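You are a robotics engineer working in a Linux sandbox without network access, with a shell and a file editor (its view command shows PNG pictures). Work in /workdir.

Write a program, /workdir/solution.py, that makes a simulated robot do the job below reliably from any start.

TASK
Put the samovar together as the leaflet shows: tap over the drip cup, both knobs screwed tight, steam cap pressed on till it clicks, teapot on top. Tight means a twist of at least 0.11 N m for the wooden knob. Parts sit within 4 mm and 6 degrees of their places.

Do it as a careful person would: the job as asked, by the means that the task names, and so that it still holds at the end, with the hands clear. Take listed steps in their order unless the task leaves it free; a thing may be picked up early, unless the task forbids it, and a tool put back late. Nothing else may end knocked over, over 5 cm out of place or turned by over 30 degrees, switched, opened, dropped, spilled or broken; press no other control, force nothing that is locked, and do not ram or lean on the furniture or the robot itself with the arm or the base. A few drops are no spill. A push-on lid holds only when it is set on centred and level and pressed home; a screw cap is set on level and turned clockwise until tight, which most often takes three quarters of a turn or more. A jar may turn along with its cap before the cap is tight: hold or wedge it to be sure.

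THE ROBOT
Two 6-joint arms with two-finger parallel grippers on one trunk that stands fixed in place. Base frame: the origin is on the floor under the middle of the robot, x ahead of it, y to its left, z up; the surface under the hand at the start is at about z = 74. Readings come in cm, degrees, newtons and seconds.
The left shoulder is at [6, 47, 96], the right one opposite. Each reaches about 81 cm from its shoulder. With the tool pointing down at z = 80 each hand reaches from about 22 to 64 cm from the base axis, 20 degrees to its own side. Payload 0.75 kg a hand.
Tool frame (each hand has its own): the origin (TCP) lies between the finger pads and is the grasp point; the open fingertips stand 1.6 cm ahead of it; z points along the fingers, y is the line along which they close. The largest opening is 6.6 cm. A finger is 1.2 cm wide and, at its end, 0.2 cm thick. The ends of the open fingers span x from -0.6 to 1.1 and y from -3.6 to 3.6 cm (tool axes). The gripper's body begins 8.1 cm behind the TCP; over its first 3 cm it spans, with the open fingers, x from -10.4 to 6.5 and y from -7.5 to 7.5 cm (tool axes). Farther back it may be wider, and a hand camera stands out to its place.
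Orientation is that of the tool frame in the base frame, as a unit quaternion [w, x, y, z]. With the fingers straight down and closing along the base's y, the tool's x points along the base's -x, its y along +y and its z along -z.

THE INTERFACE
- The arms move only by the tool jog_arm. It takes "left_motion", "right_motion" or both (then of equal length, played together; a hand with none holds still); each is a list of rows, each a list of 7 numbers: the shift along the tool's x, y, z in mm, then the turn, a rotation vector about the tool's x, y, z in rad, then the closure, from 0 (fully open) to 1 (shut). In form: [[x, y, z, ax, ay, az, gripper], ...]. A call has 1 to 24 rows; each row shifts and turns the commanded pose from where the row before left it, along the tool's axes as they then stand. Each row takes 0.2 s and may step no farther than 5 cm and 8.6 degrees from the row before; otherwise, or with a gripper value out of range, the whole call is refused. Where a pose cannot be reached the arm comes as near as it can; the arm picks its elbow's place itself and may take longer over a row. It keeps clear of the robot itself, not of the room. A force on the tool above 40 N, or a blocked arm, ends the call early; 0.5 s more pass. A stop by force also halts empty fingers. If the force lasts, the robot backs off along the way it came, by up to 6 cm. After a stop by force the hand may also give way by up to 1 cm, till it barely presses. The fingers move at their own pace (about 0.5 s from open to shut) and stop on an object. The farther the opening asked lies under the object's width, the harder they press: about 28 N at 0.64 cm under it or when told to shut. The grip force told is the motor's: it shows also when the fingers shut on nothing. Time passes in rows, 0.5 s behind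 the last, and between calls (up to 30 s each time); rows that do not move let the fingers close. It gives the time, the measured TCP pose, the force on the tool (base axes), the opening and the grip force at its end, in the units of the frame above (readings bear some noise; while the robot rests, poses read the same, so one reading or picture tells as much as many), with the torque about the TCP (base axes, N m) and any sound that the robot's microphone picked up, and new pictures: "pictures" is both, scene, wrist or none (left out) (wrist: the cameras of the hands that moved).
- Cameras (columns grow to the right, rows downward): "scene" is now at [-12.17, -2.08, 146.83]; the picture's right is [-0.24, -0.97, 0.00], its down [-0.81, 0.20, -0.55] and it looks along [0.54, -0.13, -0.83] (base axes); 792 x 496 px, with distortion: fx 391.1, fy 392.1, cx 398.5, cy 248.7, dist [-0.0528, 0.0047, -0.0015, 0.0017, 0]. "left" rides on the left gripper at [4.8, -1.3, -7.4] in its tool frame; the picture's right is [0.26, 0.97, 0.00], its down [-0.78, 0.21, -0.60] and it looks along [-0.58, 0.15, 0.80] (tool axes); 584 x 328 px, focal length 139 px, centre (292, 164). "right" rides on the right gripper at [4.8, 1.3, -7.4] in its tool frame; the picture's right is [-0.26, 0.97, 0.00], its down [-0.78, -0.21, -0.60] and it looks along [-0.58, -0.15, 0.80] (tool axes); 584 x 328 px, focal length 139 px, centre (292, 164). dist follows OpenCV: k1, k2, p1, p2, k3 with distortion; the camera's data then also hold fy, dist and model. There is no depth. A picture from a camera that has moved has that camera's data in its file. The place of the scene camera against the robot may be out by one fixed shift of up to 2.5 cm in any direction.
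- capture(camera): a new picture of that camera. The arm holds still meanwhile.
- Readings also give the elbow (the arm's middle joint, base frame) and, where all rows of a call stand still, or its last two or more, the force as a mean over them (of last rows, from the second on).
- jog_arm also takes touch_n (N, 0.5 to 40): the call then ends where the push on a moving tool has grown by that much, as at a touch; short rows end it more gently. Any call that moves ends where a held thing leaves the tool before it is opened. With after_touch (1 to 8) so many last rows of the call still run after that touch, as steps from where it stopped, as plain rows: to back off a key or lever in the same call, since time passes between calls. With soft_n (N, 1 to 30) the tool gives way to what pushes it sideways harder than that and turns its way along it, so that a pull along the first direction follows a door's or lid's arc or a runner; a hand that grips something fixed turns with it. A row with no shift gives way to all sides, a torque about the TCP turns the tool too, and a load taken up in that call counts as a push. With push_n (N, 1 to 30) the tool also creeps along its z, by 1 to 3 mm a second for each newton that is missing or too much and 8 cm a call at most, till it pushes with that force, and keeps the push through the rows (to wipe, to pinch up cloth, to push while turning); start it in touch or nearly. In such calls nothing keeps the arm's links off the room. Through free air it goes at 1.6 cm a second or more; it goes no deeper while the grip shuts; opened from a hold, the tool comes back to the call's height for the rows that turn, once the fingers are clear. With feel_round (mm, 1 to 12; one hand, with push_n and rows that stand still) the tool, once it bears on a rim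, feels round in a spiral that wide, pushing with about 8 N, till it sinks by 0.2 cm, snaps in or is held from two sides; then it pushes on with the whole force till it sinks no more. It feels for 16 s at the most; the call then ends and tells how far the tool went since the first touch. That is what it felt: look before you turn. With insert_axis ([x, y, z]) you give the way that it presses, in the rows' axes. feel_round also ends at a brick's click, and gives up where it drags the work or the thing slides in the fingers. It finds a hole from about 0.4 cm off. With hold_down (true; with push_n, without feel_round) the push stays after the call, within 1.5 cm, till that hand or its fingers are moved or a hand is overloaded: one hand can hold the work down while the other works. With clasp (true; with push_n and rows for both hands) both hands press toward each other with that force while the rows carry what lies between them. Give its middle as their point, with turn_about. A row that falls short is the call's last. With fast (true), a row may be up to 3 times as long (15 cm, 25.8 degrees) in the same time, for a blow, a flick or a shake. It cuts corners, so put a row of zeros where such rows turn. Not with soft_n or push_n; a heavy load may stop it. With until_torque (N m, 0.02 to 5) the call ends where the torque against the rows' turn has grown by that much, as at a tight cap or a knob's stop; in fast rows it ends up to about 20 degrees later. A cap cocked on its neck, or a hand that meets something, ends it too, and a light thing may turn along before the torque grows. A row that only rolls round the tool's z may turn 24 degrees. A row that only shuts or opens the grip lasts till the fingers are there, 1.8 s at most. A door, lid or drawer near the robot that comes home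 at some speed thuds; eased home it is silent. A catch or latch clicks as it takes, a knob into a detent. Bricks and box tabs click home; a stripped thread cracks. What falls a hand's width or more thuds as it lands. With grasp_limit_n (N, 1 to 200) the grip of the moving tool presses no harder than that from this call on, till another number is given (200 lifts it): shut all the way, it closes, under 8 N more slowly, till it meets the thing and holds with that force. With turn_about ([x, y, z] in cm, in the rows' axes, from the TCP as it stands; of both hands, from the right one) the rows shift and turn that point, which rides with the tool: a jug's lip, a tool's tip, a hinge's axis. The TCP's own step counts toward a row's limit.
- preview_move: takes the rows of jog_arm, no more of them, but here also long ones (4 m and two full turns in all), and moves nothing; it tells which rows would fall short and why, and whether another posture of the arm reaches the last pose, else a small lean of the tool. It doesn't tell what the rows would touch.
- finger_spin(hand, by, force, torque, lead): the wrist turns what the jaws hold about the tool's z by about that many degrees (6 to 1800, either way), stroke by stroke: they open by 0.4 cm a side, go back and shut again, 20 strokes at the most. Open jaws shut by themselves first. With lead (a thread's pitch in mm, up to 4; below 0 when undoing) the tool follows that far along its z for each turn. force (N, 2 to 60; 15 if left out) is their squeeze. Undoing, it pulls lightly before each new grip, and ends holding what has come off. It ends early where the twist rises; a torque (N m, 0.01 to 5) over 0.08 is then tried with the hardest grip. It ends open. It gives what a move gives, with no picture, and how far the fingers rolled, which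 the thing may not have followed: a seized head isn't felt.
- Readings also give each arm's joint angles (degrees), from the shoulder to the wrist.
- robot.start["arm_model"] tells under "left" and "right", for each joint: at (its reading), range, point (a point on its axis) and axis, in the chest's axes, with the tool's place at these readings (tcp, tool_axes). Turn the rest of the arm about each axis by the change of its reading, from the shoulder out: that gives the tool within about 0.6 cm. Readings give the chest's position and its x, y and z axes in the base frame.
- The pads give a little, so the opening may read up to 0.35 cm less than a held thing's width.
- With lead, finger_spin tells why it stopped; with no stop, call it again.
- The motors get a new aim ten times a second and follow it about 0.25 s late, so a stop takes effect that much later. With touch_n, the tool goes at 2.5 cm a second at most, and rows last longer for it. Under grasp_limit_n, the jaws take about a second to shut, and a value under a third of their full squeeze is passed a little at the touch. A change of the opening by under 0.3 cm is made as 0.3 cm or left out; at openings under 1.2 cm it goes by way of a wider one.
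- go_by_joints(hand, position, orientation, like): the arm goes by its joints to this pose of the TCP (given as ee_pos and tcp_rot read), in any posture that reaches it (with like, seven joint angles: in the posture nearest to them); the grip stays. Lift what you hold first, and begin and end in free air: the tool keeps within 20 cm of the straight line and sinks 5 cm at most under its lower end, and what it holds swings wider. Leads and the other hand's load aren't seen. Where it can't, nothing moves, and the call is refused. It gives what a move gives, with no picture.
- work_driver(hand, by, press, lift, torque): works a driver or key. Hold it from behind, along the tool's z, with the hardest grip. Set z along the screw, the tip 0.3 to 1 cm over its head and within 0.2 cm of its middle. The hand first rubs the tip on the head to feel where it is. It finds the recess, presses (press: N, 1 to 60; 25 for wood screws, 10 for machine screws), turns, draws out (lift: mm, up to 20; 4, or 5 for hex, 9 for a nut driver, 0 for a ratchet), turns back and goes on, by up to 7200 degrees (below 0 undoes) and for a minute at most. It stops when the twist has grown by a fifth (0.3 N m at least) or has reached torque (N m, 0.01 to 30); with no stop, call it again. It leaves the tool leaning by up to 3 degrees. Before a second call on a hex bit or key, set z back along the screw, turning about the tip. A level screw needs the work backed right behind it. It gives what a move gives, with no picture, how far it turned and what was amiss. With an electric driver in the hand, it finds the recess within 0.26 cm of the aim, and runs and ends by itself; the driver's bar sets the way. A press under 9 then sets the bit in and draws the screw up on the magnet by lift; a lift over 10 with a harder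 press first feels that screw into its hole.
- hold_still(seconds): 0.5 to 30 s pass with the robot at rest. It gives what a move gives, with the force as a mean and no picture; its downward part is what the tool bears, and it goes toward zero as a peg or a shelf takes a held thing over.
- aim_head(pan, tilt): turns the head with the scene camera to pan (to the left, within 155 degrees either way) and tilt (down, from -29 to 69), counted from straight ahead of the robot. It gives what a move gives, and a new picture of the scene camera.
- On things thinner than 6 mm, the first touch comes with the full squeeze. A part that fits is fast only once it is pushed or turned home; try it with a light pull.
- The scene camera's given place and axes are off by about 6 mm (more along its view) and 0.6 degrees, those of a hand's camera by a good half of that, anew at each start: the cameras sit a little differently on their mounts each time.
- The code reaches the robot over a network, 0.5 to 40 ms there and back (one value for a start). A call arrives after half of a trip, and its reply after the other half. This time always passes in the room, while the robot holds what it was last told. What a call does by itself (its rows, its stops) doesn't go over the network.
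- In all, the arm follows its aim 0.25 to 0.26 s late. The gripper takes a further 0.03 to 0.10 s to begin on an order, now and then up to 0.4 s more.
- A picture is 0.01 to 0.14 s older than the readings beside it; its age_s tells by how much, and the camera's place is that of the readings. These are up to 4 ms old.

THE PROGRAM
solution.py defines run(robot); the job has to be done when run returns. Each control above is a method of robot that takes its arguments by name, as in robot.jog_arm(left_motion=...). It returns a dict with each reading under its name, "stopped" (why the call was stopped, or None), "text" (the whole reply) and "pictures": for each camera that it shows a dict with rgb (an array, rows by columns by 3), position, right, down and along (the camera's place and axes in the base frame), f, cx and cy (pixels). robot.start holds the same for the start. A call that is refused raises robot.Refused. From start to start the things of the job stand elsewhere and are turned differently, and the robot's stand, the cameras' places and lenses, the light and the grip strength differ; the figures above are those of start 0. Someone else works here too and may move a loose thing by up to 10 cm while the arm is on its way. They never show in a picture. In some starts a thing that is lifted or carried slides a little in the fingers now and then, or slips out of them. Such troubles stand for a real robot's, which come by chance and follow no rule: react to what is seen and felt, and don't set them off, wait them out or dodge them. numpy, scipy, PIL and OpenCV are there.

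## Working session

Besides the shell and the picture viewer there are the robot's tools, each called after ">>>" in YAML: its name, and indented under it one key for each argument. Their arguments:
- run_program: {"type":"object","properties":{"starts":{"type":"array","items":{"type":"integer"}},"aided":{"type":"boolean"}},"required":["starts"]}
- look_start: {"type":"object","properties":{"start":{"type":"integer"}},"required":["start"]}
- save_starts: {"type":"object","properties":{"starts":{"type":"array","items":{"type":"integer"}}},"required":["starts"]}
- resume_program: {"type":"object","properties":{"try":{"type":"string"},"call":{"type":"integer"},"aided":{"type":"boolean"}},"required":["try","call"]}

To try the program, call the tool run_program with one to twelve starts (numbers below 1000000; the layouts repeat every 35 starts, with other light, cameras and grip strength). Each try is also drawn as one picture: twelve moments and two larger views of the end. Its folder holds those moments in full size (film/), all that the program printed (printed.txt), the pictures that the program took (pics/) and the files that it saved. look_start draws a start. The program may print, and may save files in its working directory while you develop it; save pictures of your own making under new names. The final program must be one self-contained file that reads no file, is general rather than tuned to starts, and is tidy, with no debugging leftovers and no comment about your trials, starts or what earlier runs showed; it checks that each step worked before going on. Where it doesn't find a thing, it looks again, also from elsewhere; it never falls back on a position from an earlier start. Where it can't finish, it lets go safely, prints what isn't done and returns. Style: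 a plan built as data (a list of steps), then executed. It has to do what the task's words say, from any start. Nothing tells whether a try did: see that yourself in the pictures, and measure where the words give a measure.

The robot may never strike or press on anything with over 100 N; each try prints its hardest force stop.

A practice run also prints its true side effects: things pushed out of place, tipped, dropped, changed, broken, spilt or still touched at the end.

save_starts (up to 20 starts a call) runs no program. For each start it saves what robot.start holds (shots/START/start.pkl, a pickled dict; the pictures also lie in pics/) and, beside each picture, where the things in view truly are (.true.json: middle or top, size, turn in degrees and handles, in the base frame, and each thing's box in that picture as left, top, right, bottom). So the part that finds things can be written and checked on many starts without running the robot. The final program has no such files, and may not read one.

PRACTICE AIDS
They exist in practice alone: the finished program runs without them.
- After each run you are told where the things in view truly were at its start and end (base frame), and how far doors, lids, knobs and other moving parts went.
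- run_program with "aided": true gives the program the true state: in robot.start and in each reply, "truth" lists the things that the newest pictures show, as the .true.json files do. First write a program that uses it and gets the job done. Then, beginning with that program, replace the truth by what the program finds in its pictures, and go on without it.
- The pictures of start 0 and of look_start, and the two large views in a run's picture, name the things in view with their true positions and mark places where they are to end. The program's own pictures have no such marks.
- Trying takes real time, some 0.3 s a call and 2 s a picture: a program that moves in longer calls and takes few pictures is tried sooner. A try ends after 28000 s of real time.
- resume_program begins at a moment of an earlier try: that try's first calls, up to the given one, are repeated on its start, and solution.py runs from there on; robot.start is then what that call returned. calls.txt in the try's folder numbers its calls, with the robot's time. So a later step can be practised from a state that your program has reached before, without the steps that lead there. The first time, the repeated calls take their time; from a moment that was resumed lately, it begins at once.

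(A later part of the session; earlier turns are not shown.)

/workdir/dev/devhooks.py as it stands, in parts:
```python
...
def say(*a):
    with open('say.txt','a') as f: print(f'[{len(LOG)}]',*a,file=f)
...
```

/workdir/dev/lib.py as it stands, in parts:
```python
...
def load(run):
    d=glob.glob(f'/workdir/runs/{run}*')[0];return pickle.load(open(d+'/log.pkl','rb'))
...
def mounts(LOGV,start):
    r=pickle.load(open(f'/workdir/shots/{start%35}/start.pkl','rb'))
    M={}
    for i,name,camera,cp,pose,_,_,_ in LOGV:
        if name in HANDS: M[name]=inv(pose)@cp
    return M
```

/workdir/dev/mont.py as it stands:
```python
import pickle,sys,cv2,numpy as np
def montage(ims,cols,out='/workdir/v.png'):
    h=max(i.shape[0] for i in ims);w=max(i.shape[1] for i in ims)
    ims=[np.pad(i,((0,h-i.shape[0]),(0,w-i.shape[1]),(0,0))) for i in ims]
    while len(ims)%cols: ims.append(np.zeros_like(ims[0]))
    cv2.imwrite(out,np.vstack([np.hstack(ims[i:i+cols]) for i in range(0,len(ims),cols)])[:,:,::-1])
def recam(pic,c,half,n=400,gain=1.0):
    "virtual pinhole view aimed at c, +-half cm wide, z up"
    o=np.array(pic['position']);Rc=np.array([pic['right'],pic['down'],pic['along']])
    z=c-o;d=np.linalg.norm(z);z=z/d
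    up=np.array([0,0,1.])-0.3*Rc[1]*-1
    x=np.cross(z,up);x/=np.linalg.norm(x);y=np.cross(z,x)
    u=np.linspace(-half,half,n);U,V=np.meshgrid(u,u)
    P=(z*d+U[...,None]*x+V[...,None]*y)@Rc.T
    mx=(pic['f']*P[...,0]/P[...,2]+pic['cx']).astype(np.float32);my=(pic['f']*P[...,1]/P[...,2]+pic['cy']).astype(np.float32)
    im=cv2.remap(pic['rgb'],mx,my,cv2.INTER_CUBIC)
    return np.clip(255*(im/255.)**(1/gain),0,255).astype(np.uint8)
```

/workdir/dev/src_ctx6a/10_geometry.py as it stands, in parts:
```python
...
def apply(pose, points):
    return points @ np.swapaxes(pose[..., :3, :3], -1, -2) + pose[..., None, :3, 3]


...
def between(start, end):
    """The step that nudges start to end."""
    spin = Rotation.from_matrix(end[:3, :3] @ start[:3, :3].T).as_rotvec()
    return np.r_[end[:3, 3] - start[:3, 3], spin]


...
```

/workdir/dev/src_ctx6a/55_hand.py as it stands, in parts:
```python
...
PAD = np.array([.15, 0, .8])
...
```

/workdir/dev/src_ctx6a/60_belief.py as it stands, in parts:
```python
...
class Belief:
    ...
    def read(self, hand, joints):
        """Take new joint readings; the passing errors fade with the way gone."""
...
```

```bash
cd /workdir/runs; f(){ awk -v a=$2 -v b=$3 '{n=substr($1,2,length($1)-2)+0; if(n>=a&&n<=b)print}' $1/say.txt | grep -v "inch" | sed -E 's/TRUE z \[[^]]*\] //; s/ +/ /g; s/\[ /[/g' | grep -vE "spot (${4:-zzz})" | cut -c1-190; }; grep -n "LEG\|SLIDE" 024_start75/say.txt | cut -c1-150;  f 024_start75 405 446 "leaflet|key block|teapot|crown|steam|first|second|ring lid|grate|ash|foot|urn"
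```

```text
74:[13] LEG tap key left cost 6.0 False [40. 15. 74.] -> [42. 20. 74.] yaw 55 lean 0 tilt 0
135:[55] LEG first knob right cost 11.7 False [ 28. -12.  75.] -> [ 36. -55.  75.] yaw 151 lean 92 tilt 2
164:[85] LEG first knob right cost 6.6 False [ 37. -54.  75.] -> [ 44. -53.  74.] yaw 101 lean 0 tilt 55
192:[110] LEG second knob left cost 7.0 False [33. 14. 75.] -> [42. 38. 74.] yaw -140 lean 0 tilt 45
221:[139] LEG teapot lid right cost 6.2 False [29. -4. 74.] -> [ 55. -53.  74.] yaw 30 lean 0 tilt 0
254:[171] SLIDE foot left cost 0.5 True [52.72  1.21 73.98] yaw -86 -> [38.   -2.   73.98] yaw -86 tilt 20
321:[209] LEG ash pan right cost 1.6 True [ 26. -23.  74.] -> [38. -2. 76.] yaw -130 lean 0 tilt 0
377:[257] LEG grate right cost 0.6 True [ 37. -24.  74.] -> [38. -2. 78.] yaw -115 lean 0 tilt 0
429:[295] SLIDE urn left cost 0.5 True [67.56 23.2  74.01] yaw 147 -> [55.56 27.2  74.01] yaw 147 tilt 30
438:[300] SLIDE urn left cost 2.1 True [73.93 18.77 74.  ] yaw 145 -> [61.93 26.77 74.  ] yaw 145 tilt 48
458:[323] SLIDE urn left cost 0.4 True [65.23 24.46 74.  ] yaw 148 -> [55.23 28.46 74.  ] yaw 148 tilt 30
478:[346] LEG urn left cost 7.2 False [56. 28. 74.] -> [55. 45. 74.] yaw -103 lean 0 tilt 20
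505:[375] LEG urn left cost 2.0 True [55. 44. 74.] -> [38. -2. 79.] yaw -85 lean 0 tilt 40
547:[417] LEG tap key left cost 1.7 True [42. 19. 74.] -> [26. -3. 83.] yaw -86 lean 0 tilt 0
565:[431] LEG tap key left cost 1.9 True [42. 19. 74.] -> [26. -3. 83.] yaw -86 lean 0 tilt 0
583:[442] LEG tap key left cost 1.9 True [42. 19. 74.] -> [26. -3. 83.] yaw -86 lean 0 tilt 0
592:[445] LEG tap key left cost 1.8 True [43. 19. 74.] -> [26. -3. 83.] yaw 94 lean 0 tilt 0
601:[448] LEG tap key left cost 2.4 True [42. 18. 74.] -> [26. -3. 83.] yaw -86 lean 0 tilt 0
619:[459] LEG tap key left cost 1.8 True [43. 19. 74.] -> [26. -3. 83.] yaw -86 lean 0 tilt 0
[405] dip 1.0 0.87 F -5.58
[406] dip 1.2 1.29 F -6.47
[406] poke [0. 0.] True [-0.09 0.21 0.06 0.86 0.3 -0.18] c [34.1, -2.0, 88.5] tilt 0 yaw -85.0 belief-err [0.05 -0.23 -0.16]
[406] sunk 0.74
[407] dip 0.2 0.08 F -5.32
[408] dip 0.4 0.09 F -2.55
[409] dip 0.6 0.11 F -2.33
[410] dip 0.8 0.11 F 0.44
[411] dip 1.0 0.10 F 1.87
[412] dip 1.2 0.10 F 2.15
[413] dip 1.4 0.10 F 4.86
[413] down [0.09 0.03 -0.03 0.81 0.05 -0.68]
[415] opened [-0.05 0.08 0.1 5.26 4.14 0.03]
[417] placed urn True [0.1 -0.06 -0.05 0.15 -0.29 -0.76] c [34.1, -2.1, 88.3] tilt 0 yaw -86.0 belief-err [0.24 -0.34 -0.07]
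[417] misfit urn [0.07 0.09 -0.05 0.3 0.13 -0.76] c [34.1, -2.1, 88.3] tilt 0 yaw -86.0 belief-err [0.24 -0.34 -0.07]
[417] STEP tap key t 732.4
[417] LEG tap key left cost 1.7 True [42. 19. 74.] -> [26. -3. 83.] yaw -86 lean 0 tilt 0
[423] spot tap key BAD d19 sh0.40 n89/88 sur2.7 [0.32 -0.11 0.02] [0.2 0.4 -1.7] true-fit [-2. -1.4 0.47] yaw -5 tilt 75
[423] spot tap key BAD d19 sh0.49 n84/88 sur0.2 [-0.15 -0.87 -0.01] [0.1 0.1 -2.9] true-fit [-1.53 -0.64 0.5 ] yaw -3 tilt 75
[423] find tap key
[423] locate 0.74 0.50 [42.12 18.5 74. ]
[423] spot tap key ok d19 sh0.49 n84/84 sur0.0 [0.01 -0.04 -0.01] [0.1 0.1 -0.2] true-fit [-1.53 -0.62 0.5 ] yaw -3 tilt 75
[425] spot tap key BAD d17 sh0.35 n93/94 sur1.3 [-0.03 -0.1 -0.11] [0.3 0.4 -0. ] true-fit [-1.51 -0.51 0.6 ] yaw -3 tilt 75
[425] spot tap key BAD d17 sh0.35 n93/94 sur0.3 [0.25 0.23 -0.06] [0.3 0.3 1.2] true-fit [-1.8 -0.84 0.54] yaw -4 tilt 75
[425] find tap key
[425] locate 0.66 0.41 [42.57 19.07 74. ]
[425] spot tap key ok d17 sh0.34 n95/95 sur0.2 [-0.13 -0.37 -0.06] [0.2 0.2 -0.9] true-fit [-1.82 -0.86 0.55] yaw -4 tilt 75
[427] pick tap key left miss [0.02 -0.03 -0.13 0. 0. 0.01] [-37.56 34.53 92.39 0.98 54.2 -96.02] c [42.4, 20.3, 75.3] tilt 75 yaw 54.0 belief-err [1.85 0.83 -0.49]
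[429] width 0.0
[429] TROUBLE the fingers missed the tap key
[431] STEP tap key t 757.6
[431] LEG tap key left cost 1.9 True [42. 19. 74.] -> [26. -3. 83.] yaw -86 lean 0 tilt 0
[434] spot tap key BAD d19 sh0.39 n88/88 sur0.1 [-0.04 0.01 0.05] [0. -0.1 0.1] true-fit [-1.81 -0.84 0.44] yaw -4 tilt 75
[434] spot tap key BAD d19 sh0.41 n88/88 sur0.1 [-0.03 0.04 0.05] [0. -0.1 -0. ] true-fit [-1.82 -0.88 0.44] yaw -4 tilt 75
[434] find tap key
[434] locate 0.71 0.49 [41.81 18.12 74. ]
[434] spot tap key ok d19 sh0.44 n84/85 sur0.1 [0.15 -0. -0.04] [0.2 0.2 -0.5] true-fit [-1.35 -0.28 0.52] yaw -2 tilt 75
[436] spot tap key BAD d16 sh0.34 n93/94 sur0.5 [0.04 -0.06 0.01] [0.1 0.1 0.7] true-fit [-1.42 -0.21 0.48] yaw -3 tilt 75
[436] spot tap key BAD d17 sh0.38 n95/94 sur0.4 [0.41 0.59 -0.06] [0.4 0.4 1.3] true-fit [-1.79 -0.85 0.54] yaw -3 tilt 75
[436] find tap key
[436] locate 0.63 0.40 [42.56 18.97 73.98]
[436] spot tap key ok d17 sh0.37 n95/97 sur0.3 [-0.15 -0.3 -0.06] [0.3 0.3 -0.8] true-fit [-1.8 -0.83 0.54] yaw -3 tilt 75
[438] pick tap key left miss [-0.02 -0.06 -0.09 0. 0. 0. ] [-37.55 34.64 92.37 0.97 54.1 -95.5 ] c [42.4, 20.3, 75.3] tilt 75 yaw 54.0 belief-err [1.83 0.8 -0.49]
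[440] width 0.0
[440] TROUBLE the fingers missed the tap key
[442] STEP tap key t 773.2
[442] LEG tap key left cost 1.9 True [42. 19. 74.] -> [26. -3. 83.] yaw -86 lean 0 tilt 0
[445] spot tap key BAD d19 sh0.39 n88/89 sur0.4 [-0.01 0.08 0.06] [-0.1 -0.1 -0.5] true-fit [-1.82 -0.88 0.42] yaw -3 tilt 75
[445] spot tap key BAD d19 sh0.42 n91/89 sur0.1 [0.2 0.45 -0.03] [0. 0.1 1.2] true-fit [-2.04 -1.25 0.51] yaw -4 tilt 75
[445] find tap key
[445] locate 0.76 0.42 [42.62 19.15 74.01]
[445] spot tap key ok d19 sh0.41 n91/91 sur0.1 [0.03 -0.05 -0.01] [0.1 0.2 -0.5] true-fit [-2.04 -1.25 0.49] yaw 176 tilt 75
[445] TROUBLE the tap key has moved
[445] STEP tap key t 775.9
[445] LEG tap key left cost 1.8 True [43. 19. 74.] -> [26. -3. 83.] yaw 94 lean 0 tilt 0
```

```bash
cd /workdir/runs; cat > /workdir/dev/f.sh <<'E'
#!/bin/bash
# f.sh RUNDIR from to [regex of spot lines to keep]
awk -v a=$2 -v b=$3 '{n=substr($1,2,length($1)-2)+0; if(n>=a&&n<=b)print}' /workdir/runs/$1/say.txt | grep -v "inch" | sed -E 's/TRUE z \[[^]]*\] //; s/ +/ /g; s/\[ /[/g' | awk -v k="${4:-zzzz}" '$2!="spot" || $0~("spot (" k ")")' | cut -c1-${5:-180}
E
chmod +x /workdir/dev/f.sh; /workdir/dev/f.sh 024_start75 13 55 "tap key"; cd /workdir/dev; cat views.py; python3 views.py 024_start75 "23:tap key" 2>&1 | tail -3
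```

```text
[13] twin teapot 45.16683707539175
[13] twin ring lid 41.44291376115603
[13] LEG tap key left cost 6.0 False [40. 15. 74.] -> [42. 20. 74.] yaw 55 lean 0 tilt 0
[17] spot tap key ok d20 sh0.62 n86/88 sur0.4 [-0.12 -0.03 0.05] [-0.1 0.2 -0.3] true-fit [-0.36 0.54 -0.1 ] yaw 1 tilt 0
[17] twin second knob 50.06265416197428
[19] spot tap key ok d17 sh0.53 n93/93 sur0.6 [-0.06 -0. 0.06] [-0.2 0.3 0.4] true-fit [-0.41 0.5 -0.12] yaw 0 tilt 0
[20] pick tap key left miss [0.05 -0.01 -0.05 -0. 0. -0.01] [-43.4 35.5 90.52 0.88 55.1 4.88] c [39.4, 15.4, 77.1] tilt 0 yaw -49.0 belief-err [0.46 -0.49 0.06]
[22] width 0.49
[25] spot tap key ok d14 sh0.48 n48/48 sur1.2 [0.08 -0.18 0.03] [-2.3 -0.9 -0.4] true-fit [-0.52 0.58 -0.04] yaw 1 tilt 0
[25] in hand [-0.22 -0.05 0.06 0.68 -1.7 1.46] c [39.4, 15.3, 80.1] tilt 0 yaw -49.0 belief-err [0.49 -0.52 0.06]
[28] spot tap key BAD d14 sh0.36 n49/48 sur0.2 [0.04 0.01 -0.04] [-0. -0.7 0.6] true-fit [-0.49 0.24 -0.01] yaw 1 tilt 2
[28] spot tap key ok d13 sh0.59 n40/48 sur2.6 [-0.18 0.17 0.74] [10.1 -0.6 12.2] true-fit [-0.24 0.23 -0.85] yaw -11 tilt 2
[30] spot tap key ok d13 sh0.55 n40/40 sur0.1 [-0.01 -0.03 0.08] [-0.2 -0.2 -0.5] true-fit [-0.19 0.66 -0.81] yaw -10 tilt 11
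[43] poke (0, 0) False [0.44 -0.3 0.72 -0.63 -1.01 0.12] c [42.4, 20.6, 77.2] tilt 11 yaw 45.0 belief-err [0.28 -0.66 0.67]
[44] dip 0.2 -0.00 F 21.92
[45] dip 0.4 0.05 F 23.7
[46] dip 0.6 0.09 F 23.63
[47] dip 0.8 0.39 F 22.21
[48] dip 1.0 0.47 F 21.02
[49] dip 1.2 0.74 F 20.03
[50] dip 1.4 0.89 F 19.5
[51] dip 1.6 1.39 F 17.41
[51] down [1.27 0.87 -0.68 0.02 -0.49 1.82]
[53] opened [0.27 0.61 -1.32 -11.02 0.71 -8.41]
[55] spot tap key BAD d17 sh0.43 n79/79 sur0.2 [0.06 -0. 0.04] [0.1 -0. -1.5] true-fit [-2.9 -3.19 0.45] yaw -1 tilt 75
[55] spot tap key BAD d17 sh0.49 n71/79 sur0.5 [-1.3 -1.97 0.02] [-0. -0. -2.3] true-fit [-1.55 -1.22 0.47] yaw -0 tilt 75
[55] find tap key
[55] locate 0.76 0.49 [42.13 18.98 74. ]
[55] spot tap key ok d17 sh0.47 n71/71 sur0.0 [-0. 0.02 0.01] [-0. 0. 0.3] true-fit [-1.52 -1.17 0.48] yaw -1 tilt 75
[55] placed tap key True [-0.12 -1.24 0. -0. 0. -0.74] c [42.4, 20.3, 75.3] tilt 75 yaw 54.0 belief-err [1.52 1.17 -0.48]
[55] LEG first knob right cost 11.7 False [28. -12. 75.] -> [36. -55. 75.] yaw 151 lean 92 tilt 2
# views.py RUN call[:name] ... : raw picture (call) or overlay (call:name)
exec(open('lib.py').read())
L,V=load(sys.argv[1]);ims=[]
for a in sys.argv[2:]:
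    i,_,n=a.partition(':');i=int(i)
    vs=[v for v in V if v[0]==i and (not n or v[1].startswith(n) or v[1].endswith(n))]
    r=L[i-1][2];h=vs[0][2].split()[0] if vs else list(r['pictures'])[0]
    if not n:
        im=r['pictures'][h]['rgb'];im=np.clip(255*(im/255.)**.75,0,255).astype(np.uint8);ims+=[cv2.resize(im[:300,0:300],(300,300)),im[:300,284:584]] if h!='scene' else [im[100:400,100:400],im[100:400,400:700]];continue
    _,name,camera,cp,pose,others,good,share=vs[-1];p=Picture(r['pictures'][h],cp)
    if h!='scene':
        M=mounts(V,0);mask(p,cp@inv(M[h]),r[h+'_width'])
    im=overlay(p,PARTS[name].shape,pose,300,[(PARTS[n].shape,g) for n,g in others]);cv2.putText(im,f'{i} {name} {share:.2f}',(2,12),0,.45,(255,255,255));ims.append(im)
montage(ims,4)
    r=L[i-1][2];h=vs[0][2].split()[0] if vs else list(r['pictures'])[0]
                                                 ~~~~~~~~~~~~~~~~~~~^^^
IndexError: list index out of range
```

View /workdir/runs/024_start75/film.png

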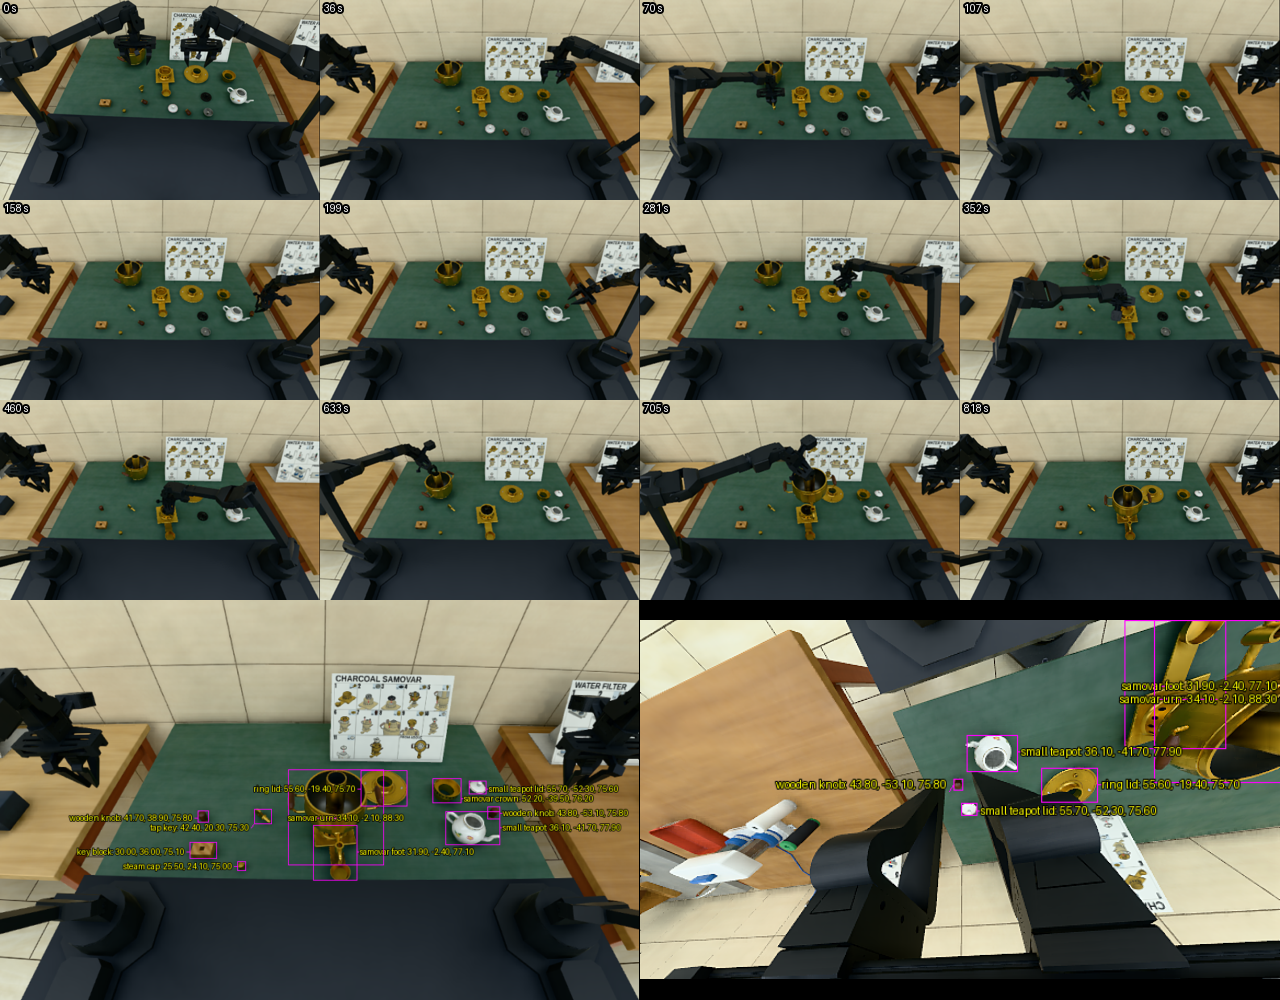

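```bash
cd /workdir/dev; grep -n "LEG\|STEP" ../runs/024_start70/say.txt | cut -c1-130 | sed -n 14,32p; grep -h "tap key" ../runs/024_start7[024]/say.txt | grep -v "locate\|find" | sed -E 's/TRUE z \[[^]]*\] //; s/ +/ /g; s/\[ /[/g' | awk '{n=substr($1,2,length($1)-2)+0; if(n>290)print}' | cut -c1-170 | head -70
```

```text
356:[280] LEG urn left cost 1.2 True [56. 43. 74.] -> [38.  0. 79.] yaw -91 lean 0 tilt 30
386:[317] STEP tap key t 520.5
387:[317] LEG tap key left cost 1.7 True [40. 28. 74.] -> [25.  0. 84.] yaw -90 lean 0 tilt 0
432:[358] STEP ring lid t 579.1
433:[358] LEG ring lid right cost 1.4 True [ 50. -22.  74.] -> [38.  0. 92.] yaw -91 lean 0 tilt 20
467:[405] STEP first knob t 648.6
469:[405] LEG first knob right cost 0.7 True [ 32. -42.  74.] -> [38. -6. 93.] yaw -91 lean 0 tilt 0
558:[497] STEP first knob t 792.9
644:[537] STEP first knob t 908.6
732:[576] STEP first knob t 1024.3
819:[615] STEP first knob t 1140.0
906:[654] STEP first knob t 1255.6
[317] STEP tap key t 520.5
[317] LEG tap key left cost 1.7 True [40. 28. 74.] -> [25. 0. 84.] yaw -90 lean 0 tilt 0
[322] spot tap key ok d20 sh0.65 n89/89 sur0.8 [-0.06 -0.12 0.06] [-0.2 -0.3 0.2] true-fit [-0.73 0.11 -0.13] yaw 1 tilt 0
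[324] spot tap key ok d17 sh0.56 n93/93 sur0.6 [0. -0.02 0.07] [-0.3 -0.4 0.2] true-fit [-0.77 0.05 -0.14] yaw 1 tilt 0
[326] pick tap key left miss [-0.14 0.03 -0.14 0. 0.01 -0. ] [-30.01 25.35 109.9 3.13 46.22 -82.28] c [39.6, 27.8, 77.1] tilt 0 yaw 54.0 belief-err [0.77 -0.02 0.08]
[331] spot tap key ok d14 sh0.54 n52/53 sur0.4 [0.11 -0. 0.01] [0.4 -1.1 -0. ] true-fit [-0.78 -0.08 -0.08] yaw 0 tilt 0
[336] spot tap key ok d15 sh0.45 n53/52 sur0.1 [-0.03 0.01 -0.01] [-0.3 0.4 -0.5] true-fit [-0.72 0.08 0.13] yaw 1 tilt 1
[338] spot tap key BAD d15 sh0.32 n53/53 sur0.2 [-0.03 0.05 -0. ] [0.2 0.1 -0.2] true-fit [-0.75 0.1 0.12] yaw 1 tilt 1
[338] spot tap key BAD d14 sh0.54 n50/53 sur2.2 [-0.35 -0.06 0.49] [-4.1 6.2 12.6] true-fit [-0.44 0.21 -0.38] yaw -12 tilt 1
[338] spot tap key ok d15 sh0.61 n41/53 sur0.9 [-0. -0.6 0.04] [-12.3 -1.4 3.1] true-fit [-0.78 0.75 0.08] yaw -2 tilt 1
[358] spot tap key BAD d20 sh0.32 n77/74 sur4.7 [0.55 0.47 0.02] [-3.9 -0.3 -2.5] true-fit [-0.74 0.37 -0.29] yaw -18 tilt 0
[358] spot tap key BAD d21 sh0.51 n67/74 sur4.5 [0.74 0.01 -0.6 ] [-8.9 -0.7 -20.6] true-fit [-0.93 0.83 0.34] yaw 0 tilt 0
[358] placed tap key False [-0.49 -0.22 0.3 0.26 0.12 -0.06] c [24.8, 1.1, 86.7] tilt 0 yaw -112.0 belief-err [0.19 -0.84 0.27]
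[358] misfit tap key [0.23 -0.48 0.3 -0.12 0.26 -0.06] c [24.8, 1.1, 86.7] tilt 0 yaw -112.0 belief-err [0.19 -0.84 0.27]
[364] spot tap key BAD d27 sh0.26 n77/77 sur0.4 [-0.05 -0.11 0.01] [0.4 -0.1 1.4] true-fit [-0.47 0.81 -0.01] yaw -21 tilt 0
[405] spot tap key BAD d25 sh0.25 n67/67 sur0.1 [-0.05 0.03 0.04] [-0.3 0.1 0.9] true-fit [-0.45 0.57 -0.04] yaw -21 tilt 0
[423] spot tap key BAD d27 sh0.17 n69/69 sur0.1 [-0.07 -0.07 0.02] [0. 0. 0.4] true-fit [-0.43 0.67 -0.03] yaw -20 tilt 0
[425] spot tap key BAD d25 sh0.13 n57/57 sur0.1 [-0.01 0.06 0.01] [-0.2 -0. 0.5] true-fit [-0.5 0.54 -0.01] yaw -20 tilt 0
[442] spot tap key BAD d25 sh0.14 n54/54 sur0.0 [0.02 0.02 -0.01] [-0.1 0.1 -0.1] true-fit [-0.52 0.59 0. ] yaw -20 tilt 0
[501] spot tap key ok d72 sh0.46 n77/77 sur2.2 [-0.26 0.08 -0.07] [-0.9 -1.1 -0.1] true-fit [-0.34 -0.13 0.1 ] yaw -17 tilt 0
[523] spot tap key BAD d26 sh0.36 n77/77 sur0.7 [0.06 -0.01 -0.02] [-0.4 0.8 0.1] true-fit [-0.42 -0.09 0.09] yaw -17 tilt 0
[537] spot tap key BAD d25 sh0.22 n77/77 sur0.2 [0.06 -0.02 -0.02] [-0. 0. 0.1] true-fit [-0.42 -0.09 0.09] yaw -17 tilt 0
[540] spot tap key ok d72 sh0.47 n77/77 sur0.2 [-0.03 -0.02 -0.02] [-0.4 -0.3 -0.2] true-fit [-0.35 -0.1 0.09] yaw -16 tilt 0
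[562] spot tap key BAD d26 sh0.31 n77/77 sur0.6 [0.02 -0.07 0.01] [-0.1 0.8 0.5] true-fit [-0.37 -0.03 0.06] yaw -17 tilt 0
[576] spot tap key BAD d25 sh0.24 n77/77 sur1.0 [-0. -0.08 -0. ] [-0.2 -0.5 -2.4] true-fit [-0.35 -0.02 0.07] yaw -14 tilt 0
[579] spot tap key BAD d72 sh0.39 n77/77 sur0.2 [-0.02 -0.02 -0.02] [-0.3 -0.2 -0.2] true-fit [-0.34 -0.09 0.09] yaw -16 tilt 0
[601] spot tap key BAD d26 sh0.28 n77/77 sur0.8 [0.04 -0.03 -0.04] [-0.7 0.7 1.1] true-fit [-0.39 -0.07 0.11] yaw -18 tilt 0
[615] spot tap key BAD d25 sh0.20 n77/77 sur0.5 [0.03 -0.09 -0.03] [-0.1 -0.1 0.4] true-fit [-0.38 -0.01 0.09] yaw -17 tilt 0
[618] spot tap key ok d72 sh0.47 n77/77 sur0.1 [-0.01 -0.02 -0.01] [-0.3 -0.2 -0.1] true-fit [-0.34 -0.08 0.08] yaw -16 tilt 0
[640] spot tap key BAD d26 sh0.38 n77/77 sur1.1 [0.08 -0.07 -0.05] [-0.7 0.6 -0. ] true-fit [-0.42 -0.02 0.12] yaw -17 tilt 0
[654] spot tap key BAD d25 sh0.15 n77/77 sur0.3 [0.04 -0.01 -0.01] [-0. -0.3 -1.6] true-fit [-0.37 -0.08 0.07] yaw -15 tilt 0
[657] spot tap key BAD d72 sh0.40 n77/77 sur0.1 [-0.01 -0.01 -0.01] [-0.3 -0.2 -0. ] true-fit [-0.33 -0.08 0.08] yaw -16 tilt 0
[679] spot tap key BAD d26 sh0.38 n77/77 sur1.0 [0.09 -0.03 -0.03] [-0.3 0.5 1.3] true-fit [-0.43 -0.05 0.1 ] yaw -18 tilt 0
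[693] spot tap key BAD d25 sh0.20 n77/77 sur0.8 [-0.07 -0.07 0.01] [-0.1 -0.3 -1. ] true-fit [-0.27 -0.02 0.06] yaw -16 tilt 0
[297] STEP tap key t 541.4
[297] LEG tap key left cost 2.2 True [30. 23. 74.] -> [26. -0. 84.] yaw 92 lean 0 tilt 10
[301] spot tap key ok d20 sh0.48 n95/95 sur1.1 [-0.12 -0.04 0.01] [0. -0.1 -2.2] true-fit [0.27 -0.03 -0.08] yaw -1 tilt 0
[303] spot tap key BAD d17 sh0.42 n100/100 sur0.7 [-0.05 -0.05 0.02] [-0.1 0.2 -0.8] true-fit [0.28 0.02 -0.09] yaw -0 tilt 0
[303] spot tap key BAD d17 sh0.47 n100/100 sur0.4 [-0.06 -0.06 0.03] [-0.2 0.4 -3. ] true-fit [0.3 0.05 -0.1 ] yaw 2 tilt 0
[303] spot tap key ok d17 sh0.46 n100/100 sur0.3 [0.1 0.08 0.03] [-0.2 0.3 -0.4] true-fit [0.28 0.06 -0.08] yaw 2 tilt 0
[305] pick tap key left miss [0.03 -0.11 -0. -0. 0. -0.01] [-44.99 15.08 129.98 -4.42 25. 23. ] c [29.8, 22.7, 77.1] tilt 0 yaw 121.0 belief-err [-0.26 -0.06 0.05]
[310] spot tap key ok d14 sh0.58 n49/53 sur0.5 [0.05 -0.11 0.06] [-1.3 -0.4 -0.1] true-fit [0.23 0.06 -0.04] yaw 1 tilt 1
[313] spot tap key ok d14 sh0.53 n50/50 sur0.2 [-0.01 0.07 0.06] [0.5 -0.2 0. ] true-fit [0.03 -0.01 -0.04] yaw 0 tilt 1
[315] spot tap key BAD d14 sh0.24 n50/50 sur0.1 [-0.03 0.03 0.05] [0.1 -0.1 0. ] true-fit [0.06 -0. -0.09] yaw 1 tilt 1
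[315] spot tap key BAD d14 sh0.47 n51/50 sur1.6 [-0.42 -0.47 -0.16] [-6.3 8.2 5.2] true-fit [0.45 0.51 0.12] yaw -5 tilt 1
[315] spot tap key BAD d13 sh0.44 n50/50 sur1.8 [-0.23 1.25 0.38] [23. 3.5 1.1] true-fit [0.27 -1.22 -0.43] yaw -0 tilt 1
[315] UNSEEN in hand tap key
[331] spot tap key ok d19 sh0.47 n77/77 sur0.2 [0.11 -0.03 -0.05] [-0.8 -0.1 -1.2] true-fit [0.03 0.05 -0.19] yaw 1 tilt 0
[331] placed tap key True [0.02 0.04 0.23 0.27 0.19 -0.85] c [25.9, -0.5, 86.7] tilt 0 yaw 92.0 belief-err [-0.05 -0.01 0.22]
[331] misfit tap key [-0.04 0.02 0.23 0.43 0.28 178.22] c [25.9, -0.5, 86.7] tilt 0 yaw 92.0 belief-err [-0.05 -0.01 0.22]
[353] spot tap key BAD d74 sh0.16 n77/77 sur0.1 [-0.02 0.05 -0.01] [-0.2 -0.1 -0. ] true-fit [0.06 0.05 -0. ] yaw 1 tilt 0
[493] spot tap key BAD d74 sh0.19 n77/77 sur3.9 [0.07 -0.23 0.02] [1.3 0.1 -0.3] true-fit [0.18 -0.29 -0.02] yaw 3 tilt 0
[515] spot tap key BAD d26 sh0.33 n77/77 sur5.0 [0.17 -0.2 0.01] [0.5 0.9 0.5] true-fit [0.09 -0.31 -0.01] yaw 2 tilt 0
[529] spot tap key BAD d25 sh0.38 n77/77 sur4.3 [0.12 -0.21 -0.04] [1.4 0.5 0.4] true-fit [0.14 -0.3 0.03] yaw 2 tilt 0
[532] spot tap key BAD d74 sh0.20 n77/77 sur3.8 [0.07 -0.23 0.01] [1.3 0.1 -0.3] true-fit [0.19 -0.28 -0.02] yaw 3 tilt 0
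[554] spot tap key BAD d26 sh0.37 n77/77 sur5.2 [0.17 -0.19 0.02] [0.5 1. 0.4] true-fit [0.1 -0.32 -0.02] yaw 2 tilt 0
[568] spot tap key BAD d25 sh0.27 n77/77 sur0.9 [0.12 0.04 0.01] [0. -0.1 0.1] true-fit [0.14 -0.55 -0.02] yaw 3 tilt 0
[571] spot tap key BAD d74 sh0.18 n77/77 sur3.6 [0.07 -0.22 0.02] [1.2 0.1 -0.3] true-fit [0.19 -0.29 -0.03] yaw 3 tilt 0
[593] spot tap key BAD d26 sh0.36 n77/77 sur5.4 [0.18 -0.19 0.02] [0.6 0.9 0.5] true-fit [0.09 -0.31 -0.03] yaw 2 tilt 0
[607] spot tap key BAD d25 sh0.29 n77/77 sur0.8 [0.1 -0.03 -0.01] [0.1 0.3 -0.6] true-fit [0.18 -0.47 -0.01] yaw 3 tilt 0
[610] spot tap key BAD d74 sh0.20 n77/77 sur3.7 [0.08 -0.22 0.02] [1.3 0.1 -0.3] true-fit [0.2 -0.28 -0.04] yaw 3 tilt 0
[632] spot tap key BAD d26 sh0.31 n77/77 sur5.2 [0.18 -0.18 0.02] [0.6 0.9 0.2] true-fit [0.09 -0.31 -0.03] yaw 3 tilt 0
[646] spot tap key BAD d25 sh0.42 n77/77 sur4.1 [0.12 -0.18 -0.05] [1.5 0.4 1.2] true-fit [0.16 -0.3 0.03] yaw 2 tilt 0
[649] spot tap key BAD d74 sh0.21 n77/77 sur3.6 [0.08 -0.21 0.02] [1.3 0.1 -0.3] true-fit [0.2 -0.28 -0.04] yaw 3 tilt 0
[671] spot tap key BAD d26 sh0.17 n77/77 sur0.6 [0.07 -0.04 -0. ] [-0.1 0.4 -0.1] true-fit [0.21 -0.44 -0.01] yaw 3 tilt 0
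[685] spot tap key BAD d25 sh0.42 n77/77 sur6.1 [0.13 -0.22 -0.01] [1.7 0.7 1.5] true-fit [0.15 -0.26 -0.01] yaw 1 tilt 0
[351] STEP tap key t 569.7
[351] LEG tap key left cost 1.8 True [33. 49. 74.] -> [21. -2. 84.] yaw 131 lean 0 tilt 0
[356] spot tap key ok d19 sh0.69 n87/87 sur1.0 [-0.02 -0.18 0.03] [-0.4 -0.2 1.7] true-fit [-0.04 0.06 -0.09] yaw 180 tilt 0
[358] spot tap key ok d16 sh0.56 n93/93 sur0.7 [0. -0.05 0.02] [-0.4 -0.4 -0. ] true-fit [-0.07 0. -0.09] yaw -180 tilt 0
```

```bash
cd /workdir/dev; cat lib.py | head -40; cat > h1.py <<'E'
# in-hand movement between successive looks (tool axes)
exec(open('lib.py').read())
import re,glob
for run in sorted(glob.glob('/workdir/runs/02[34]_*')):
    run=run.split('/')[-1]
    try: L,V=load(run)
    except Exception as e: print(run,e);continue
    txt=open(f'/workdir/runs/{run}/say.txt').read().split('\n');cur=None;spans=[]
    for l in txt:
        m=re.match(r'\[(\d+)\] LEG (.*) (left|right) cost',l)
        if m: cur=[m[2],m[3],None]
        m=re.match(r'\[(\d+)\]\s+width',l)
        if m and cur: cur[2]=int(m[1])
        m=re.match(r'\[(\d+)\]\s+(down|TURN|TROUBLE)',l)
        if m and cur and cur[2]: spans.append((*cur,int(m[1])));cur=None
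    M=mounts(V,0)
    for n,h,a,b in spans:
        out=[];prev=None;seen=set()
        for v in V:
            if a<v[0]<=b and v[1]==n and v[2].startswith(h) and v[0] not in seen:
                seen.add(v[0]);o=M[h]@inv(v[3])@v[4]
                if prev is not None:
                    d=between(prev,o);P=apply(o@inv(prev),PAD[None])[0]-PAD
                    out.append(f"{v[7]:.2f}"+(f"({P[0]:.2f} {P[1]:.2f} {P[2]:.2f}|{np.degrees(d[3]):.0f} {np.degrees(d[4]):.0f} {np.degrees(d[5]):.0f})" if norm(P)>.15 or norm(d[3:])>.035 else ''))
                else: out.append(f"{v[7]:.2f}")
                prev=o
        print(run[-2:],a,n,' '.join(out))
    del L,V
E
python3 h1.py 2>&1 | cut -c1-200
```

```text
import glob,sys
for f in sorted(glob.glob('/workdir/dev/src/*.py'))+['/workdir/dev/devhooks.py']: exec(compile(open(f).read(),f,'exec'))
from mont import montage
def say(*a): pass
SH={n:(KNOB if n=='knob' else PARTS[n].shape) for n in TN.values()}
def load(run):
    d=glob.glob(f'/workdir/runs/{run}*')[0];return pickle.load(open(d+'/log.pkl','rb'))
def mask(p,tool,w):
    for hull, side in itertools.product(FINGER_HULLS, (1, -1)):
        c=apply(tool,(np.array(hull)+Y*w/2)*[1,side,1]);cv2.fillConvexPoly(p.free,cv2.convexHull(np.clip(p.project(c),-3e3,3e3).astype(np.int32)),0)
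    p.free=cv2.erode(p.free,np.ones((5,5)));p.free[285:]=0
def truecam(r,h,P0,mount,skip=()):
    p=Picture(r['pictures'][h],P0.copy());mask(p,P0@inv(mount),r[h+'_width'])
    A=[(SH[TN[t['name']]],tpose(t),t) for t in r['truth'] if t['name'] in TN]
    T=[(s,g) for s,g,t in A if t['tilt'] in (0,92) and norm(g[:3,3]-P0[:3,3])<60 and TN[t['name']] not in skip]
    def marks():
        L=[placed_marks(p,s,g,[(a,b) for a,b,_ in A if b is not g]) for s,g in T];return [np.concatenate(x) for x in zip(*L)]
    if not T or len(marks()[0])<60: return None
    for reach,blur in ((9,2.5),(7,2.),(5,1.5),(4,1.5),(3,1.),(2,.7),(1.5,.7),(1.5,.7)):
        P,px,nr,ti=marks();off,pl=edge_offsets(p,px,nr,ti,reach,blur);J=-pixel_slopes(p,P,nr,p.pose[:3,3]);e=off*.4
        for _ in range(5):
            w=pl/(1+(e/(.3*reach))**2)**2;H=J.T*w@J+np.diag([1,1,1,300,300,300]);d=np.linalg.solve(H,J.T*w@off);e=off-J@d
        p.pose=nudge(p.pose,d)
    return p.pose,(pl*np.exp(-(e/.8)**2)).mean(),len(P),H
def mounts(LOGV,start):
    r=pickle.load(open(f'/workdir/shots/{start%35}/start.pkl','rb'))
    M={}
    for i,name,camera,cp,pose,_,_,_ in LOGV:
        if name in HANDS: M[name]=inv(pose)@cp
    return M
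70 23 urn 0.61 0.11(-0.48 -0.04 -0.13|-0 1 -0) 0.11
70 65 first knob 0.78 0.86 0.81
70 91 first knob 0.43 0.72 0.65
70 127 second knob 0.90 0.85 0.78
70 153 second knob 0.76 0.73 0.86
73 24 tap key 0.46 0.57 0.54
73 50 first knob 0.82 0.84 0.82
73 78 first knob 0.77 0.88 0.87
73 108 second knob 0.83 0.77 0.74
73 138 second knob 0.53 0.73 0.62
77 23 first knob 0.76 0.79 0.83
77 58 second knob 0.75 0.78(0.28 0.01 0.03|0 0 1) 0.76
77 92 second knob 0.56 0.77 0.72
77 143 ash pan 0.60 0.62 0.61
86 23 ring lid 0.73 0.76 0.78
86 52 first knob 0.72 0.85 0.89
86 82 second knob 0.75 0.71(0.03 0.03 -0.37|0 0 -1) 0.71
86 109 second knob 0.63 0.60 0.68
86 140 steam cap 0.79 0.95 0.95
70 25 urn 0.53 0.55 0.57
70 52 first knob 0.81 0.84 0.83
70 79 first knob 0.40 0.81(0.03 -0.08 0.11|0 25 0) 0.77
70 108 second knob 0.80 0.89 0.87
70 136 second knob 0.73 0.85 0.89
70 185 ash pan 0.74 0.54 0.60
70 231 grate 0.92 0.70 0.58
70 273 urn 
70 292 urn 0.58 0.62 0.64
70 328 tap key 0.54 0.45 0.32
70 375 ring lid 0.71 0.73(0.13 -0.00 0.34|-0 0 -0) 0.72
70 417 first knob 0.64 0.48 0.43 0.43
72 37 first knob 0.67 0.87 0.80
72 67 first knob 0.77 0.88 0.88
72 95 second knob 0.83 0.80 0.76
72 127 second knob 0.69 0.66
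72 185 ash pan 0.64 0.48(0.16 0.12 -0.17|1 -1 0) 0.51(-0.12 -0.10 0.11|0 1 0)
72 224 grate 0.97 0.78 0.64
72 266 urn 0.64 0.64 0.66
72 307 tap key 0.58 0.53 0.24
72 346 ring lid 
72 370 ring lid 0.73 0.69 0.73
72 412 first knob 0.61 0.42 0.33(-0.10 -0.00 0.12|-0 -0 0) 0.36
74 24 ash pan 0.68 0.63 0.64
74 53 ring lid 0.73 0.70 0.69
74 83 first knob 0.81 0.83 0.82
74 113 first knob 0.69 0.64
74 142 second knob 0.90 0.87 0.85
74 176 second knob 0.69 0.55
74 234 ash pan 0.69 0.63 0.64
74 278 grate 0.99 0.81 0.71
74 330 urn 0.49 0.46(0.02 -0.09 -0.15|-0 -1 -0) 0.42
74 364 tap key 0.40 0.49 0.35
74 406 ring lid 0.71 0.70 0.70
74 452 first knob 0.67 0.49(0.11 -0.01 -0.14|0 0 0) 0.45 0.46
75 22 tap key 0.48 0.36 0.55(0.62 -0.28 -0.64|-6 -8 -10)
75 65 first knob 0.88 0.92 0.92
75 93 first knob 0.74 0.81(-0.10 -0.04 0.12|0 1 0) 0.82
75 121 second knob 0.80 0.72 0.64
75 149 teapot lid 0.95 0.96 0.96
75 218 ash pan 0.67 0.47 0.53
75 267 grate 0.94 0.71 0.52
75 356 urn 0.54 0.47 0.48
75 389 urn 0.63 0.18(0.14 0.71 -0.28|2 -1 -2) 0.58(-0.16 -0.73 0.42|-3 -6 2)
75 429 tap key 
75 440 tap key 
75 457 tap key 
75 470 tap key 
```

```bash
cd /workdir/dev; cat src/40_vision.py | sed -n 1,159p; python3 views.py 024_start72 "301:tap key" "303:tap key" "310:tap key" "313:tap key" "315:tap key" "331:tap key" "493:tap key" "515:tap key" 2>&1 | tail -3
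```

```text
# ---------------------------------------------------------------- vision

ROUNDS = ((5, 1.5), (3, 1.), (2, .7), (1.5, .7), (1.5, .7))  # pixels of reach and blur in each round of a fit


class Picture:
    """A camera's picture with the camera's pose (x right, y down, z along)."""

    def __init__(self, data, pose=None):
        self.rgb = np.asarray(data['rgb'], np.float32)
        self.focal = np.array([data['f'], data.get('fy', data['f'])])
        self.centre = np.array([data['cx'], data['cy']], float)
        self.dist = np.array(data.get('dist', np.zeros(5)), float)
        if pose is None:
            pose = np.eye(4)
            pose[:3, :3] = Rotation.from_matrix(np.c_[data['right'], data['down'], data['along']]).as_matrix()
            pose[:3, 3] = data['position']
        self.pose = pose
        self.free = np.ones(self.rgb.shape[:2], np.uint8)
        self.blurred, self.camera = {}, None

    def project(self, points):
        local = (points - self.pose[:3, 3]) @ self.pose[:3, :3]
        flat = local[..., :2] / np.maximum(local[..., 2:], .05)
        if self.dist.any():
            k1, k2, p1, p2, k3 = self.dist
            x, y = np.moveaxis(np.clip(flat, -2, 2), -1, 0)
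            square = x * x + y * y
            gain = 1 + square * (k1 + square * (k2 + square * k3))
            flat = np.stack([x * gain + 2 * p1 * x * y + p2 * (square + 2 * x * x),
                             y * gain + 2 * p2 * x * y + p1 * (square + 2 * y * y)], -1)
        return flat * self.focal + self.centre - .5

    def on_level(self, pixels, z):
        """Where the rays through pixels meet the level z."""
        pixels = np.asarray(pixels, float).reshape(-1, 1, 2)
        flat = cv2.undistortPoints((pixels + .5 - self.centre) / self.focal, np.eye(3), self.dist)[:, 0]
        rays = np.c_[flat, np.ones(len(flat))] @ self.pose[:3, :3].T
        return self.pose[:3, 3] + rays * (z - self.pose[2, 3]) / np.minimum(rays[:, 2:], -1e-3)

    def sees(self, pixels):
        height, width = self.free.shape
        column, row = np.moveaxis(np.rint(np.clip(pixels, -9, 9999)).astype(int), -1, 0)
        inside = (column > 1) & (column < width - 2) & (row > 1) & (row < height - 2)
        return inside & (self.free[row * inside, column * inside] > 0)

    def colours(self, pixels, blur):
        if blur not in self.blurred:
            self.blurred[blur] = cv2.GaussianBlur(self.rgb, (0, 0), blur)
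        grid = pixels.reshape(-1, pixels.shape[-2], 2).astype(np.float32)
        pieces = [cv2.remap(self.blurred[blur], grid[i:i + 30000], None, cv2.INTER_LINEAR,
                            borderMode=cv2.BORDER_REPLICATE) for i in range(0, len(grid), 30000)]
        return np.vstack(pieces).reshape(pixels.shape[:-1] + (3,))

    def response(self, pixels, normals, tints, blur):
        """How strongly the picture shows each mark at pixels (mark, trial, 2)."""
        reach = normals[:, None] * max(blur, .9)
        weights = TINTS[tints][:, None]
        inner, outer = ((self.colours(pixels + sign * reach, blur) * weights).sum(-1) for sign in (-1, 1))
        out = inner - outer
        thin = tints >= LINE
        if thin.any():
            inner, middle, outer = ((self.colours(pixels[thin] + k * reach[thin], blur) * weights[thin]).sum(-1)
                                    for k in (-1.7, 0, 1.7))
            out[thin] = (inner + outer - 2 * middle - .5 * abs(inner - outer)) * blur * 1.5
        return out


def placed_marks(picture, shape, pose, screens=()):
    """A shape's marks that should show: base points, pixels, outward normals in the picture and tints."""
    eye = apply(inv(pose), picture.pose[None, :3, 3])[0]
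    marks = shape.marks(eye)
    marks = marks[((eye - marks[:, :3]) * marks[:, 9:12]).sum(1) >= 0]
    marks = marks[~hidden(marks[:, :3], eye, shape.opaque)]
    points = apply(pose, marks[:, :3])
    pixels = picture.project(points)
    keep = picture.sees(pixels)
    for other, other_pose in screens:
        back = inv(other_pose)
        keep &= ~hidden(apply(back, points), apply(back, picture.pose[None, :3, 3])[0], other.screen)
    marks, points, pixels = marks[keep], points[keep], pixels[keep]
    along, outward = (picture.project(points + .02 * marks[:, k:k + 3] @ pose[:3, :3].T) - pixels for k in (3, 6))
    normals = unit(along[:, ::-1] * [1, -1])
    normals *= np.where((normals * outward).sum(1) < 0, -1, 1)[:, None]
    return points, pixels, normals, marks[:, 12].astype(int)


def edge_offsets(picture, pixels, normals, tints, reach, blur):
    """How far along its normal each mark's edge lies, in pixels, and how plain it is (0 to 1)."""
    trials = np.arange(-reach - .5, reach + .6, .5)
    strength = picture.response(pixels[:, None] + normals[:, None] * trials[:, None], normals, tints, blur)
    peak = (strength[:, 1:-1] >= strength[:, :-2]) & (strength[:, 1:-1] > strength[:, 2:])
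    merit = np.where(peak, strength[:, 1:-1], 0) * np.exp(-(trials[1:-1] / reach) ** 2)
    best = merit.argmax(1) + 1
    before, top, after = (strength[np.arange(len(best)), best + k] for k in (-1, 0, 1))
    offsets = trials[best] + .25 * np.clip((before - after) / np.minimum(before - 2 * top + after, -1e-6), -2, 2)
    return offsets, np.clip((top - 3) / 9, 0, 1) * (merit.max(1) > 0)


def pixel_slopes(picture, points, normals, origin):
    """How each mark moves along its normal for a nudge of the part about origin."""
    pixels = picture.project(points)
    slopes = np.stack([((picture.project(points + .01 * axis) - pixels) * normals).sum(1) / .01
                       for axis in np.eye(3)], 1)
    return np.hstack([slopes, np.cross(points - origin, slopes)])


def refine(picture, shape, pose, prior, doubt, screens=(), rounds=ROUNDS):
    """Fit a shape to the picture's edges, starting at pose and held by a prior with covariance doubt.

    Returns the pose, the picture's information about it, the share of marks found and their number.
    """
    stiffness = inv(doubt)
    for reach, blur in rounds:
        points, pixels, normals, tints = placed_marks(picture, shape, pose, screens)
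        if len(points) < 8:
            return pose, np.zeros((6, 6)), 0., 0
        offsets, plain = edge_offsets(picture, pixels, normals, tints, reach, blur)
        slopes = pixel_slopes(picture, points, normals, pose[:3, 3])
        pull, step, misses = between(pose, prior), np.zeros(6), offsets * .4
        for _ in range(5):
            weights = plain / (1 + (misses / (.3 * reach)) ** 2) ** 2 / (.5 + .1 * reach ** 2)
            information = slopes.T * weights @ slopes
            step = np.linalg.solve(information + stiffness, slopes.T * weights @ offsets + stiffness @ pull)
            misses = offsets - slopes @ step
        pose = nudge(pose, step)
    found = plain * np.exp(-(misses / .8) ** 2)
    return pose, information, found.mean(), len(points)


def best_turn(picture, shape, pose, swing, screens=()):
    """The pose, turned about its own axis by up to swing (rad), whose marks show best."""
    def votes(turned):
        _, pixels, normals, tints = placed_marks(picture, shape, turned, screens)
        return (np.tanh(picture.response(pixels[:, None], normals, tints, .7) / 15) - .25).sum() if len(pixels) else 0

    return max(pose @ turn(Z, np.degrees(np.linspace(-swing, swing, 2 * int(swing * shape.radius / .2) + 3))), key=votes)


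def search(picture, shape, guess, span, yaws=(0,), screens=(), depths=(-.9, 0, .9), count=5):
    """The best few poses of a shape among shifts across the view within span of guess, turns and depths."""
    sight = guess[:3, 3] + shape.height * guess[:3, 2] - picture.pose[:3, 3]
    pitch = 1.6 * norm(sight) / picture.focal[0]
    steps = np.arange(-np.ceil(span / pitch), np.ceil(span / pitch) + 1) * pitch
    across = unit(np.cross(picture.pose[:3, 1], sight))
    shifts = (steps[:, None, None] * across + steps[:, None] * np.cross(unit(sight), across)).reshape(-1, 3)
    found = []
    for yaw, depth in itertools.product(yaws, depths):
        pose = nudge(guess, np.r_[depth * unit(sight), 0, 0, np.radians(yaw)])
        points, _, normals, tints = placed_marks(picture, shape, pose, screens)
        if len(points) < 8:
            continue
        pick = slice(None, None, len(points) // 120 + 1)
        pixels = picture.project(points[pick, None] + shifts)
        merit = np.tanh(picture.response(pixels, normals[pick], tints[pick], 1.5) / 20) * picture.sees(pixels)
        merit = merit.mean(0).reshape(len(steps), -1).astype(np.float32)
        peaks = np.flatnonzero(merit == cv2.dilate(merit, np.ones((5, 5))))
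        found += [(merit.flat[k], shift(shifts[k]) @ pose) for k in peaks[np.argsort(-merit.flat[peaks])[:3]]]
    return [pose for _, pose in sorted(found, key=lambda item: -item[0])[:count]]
```

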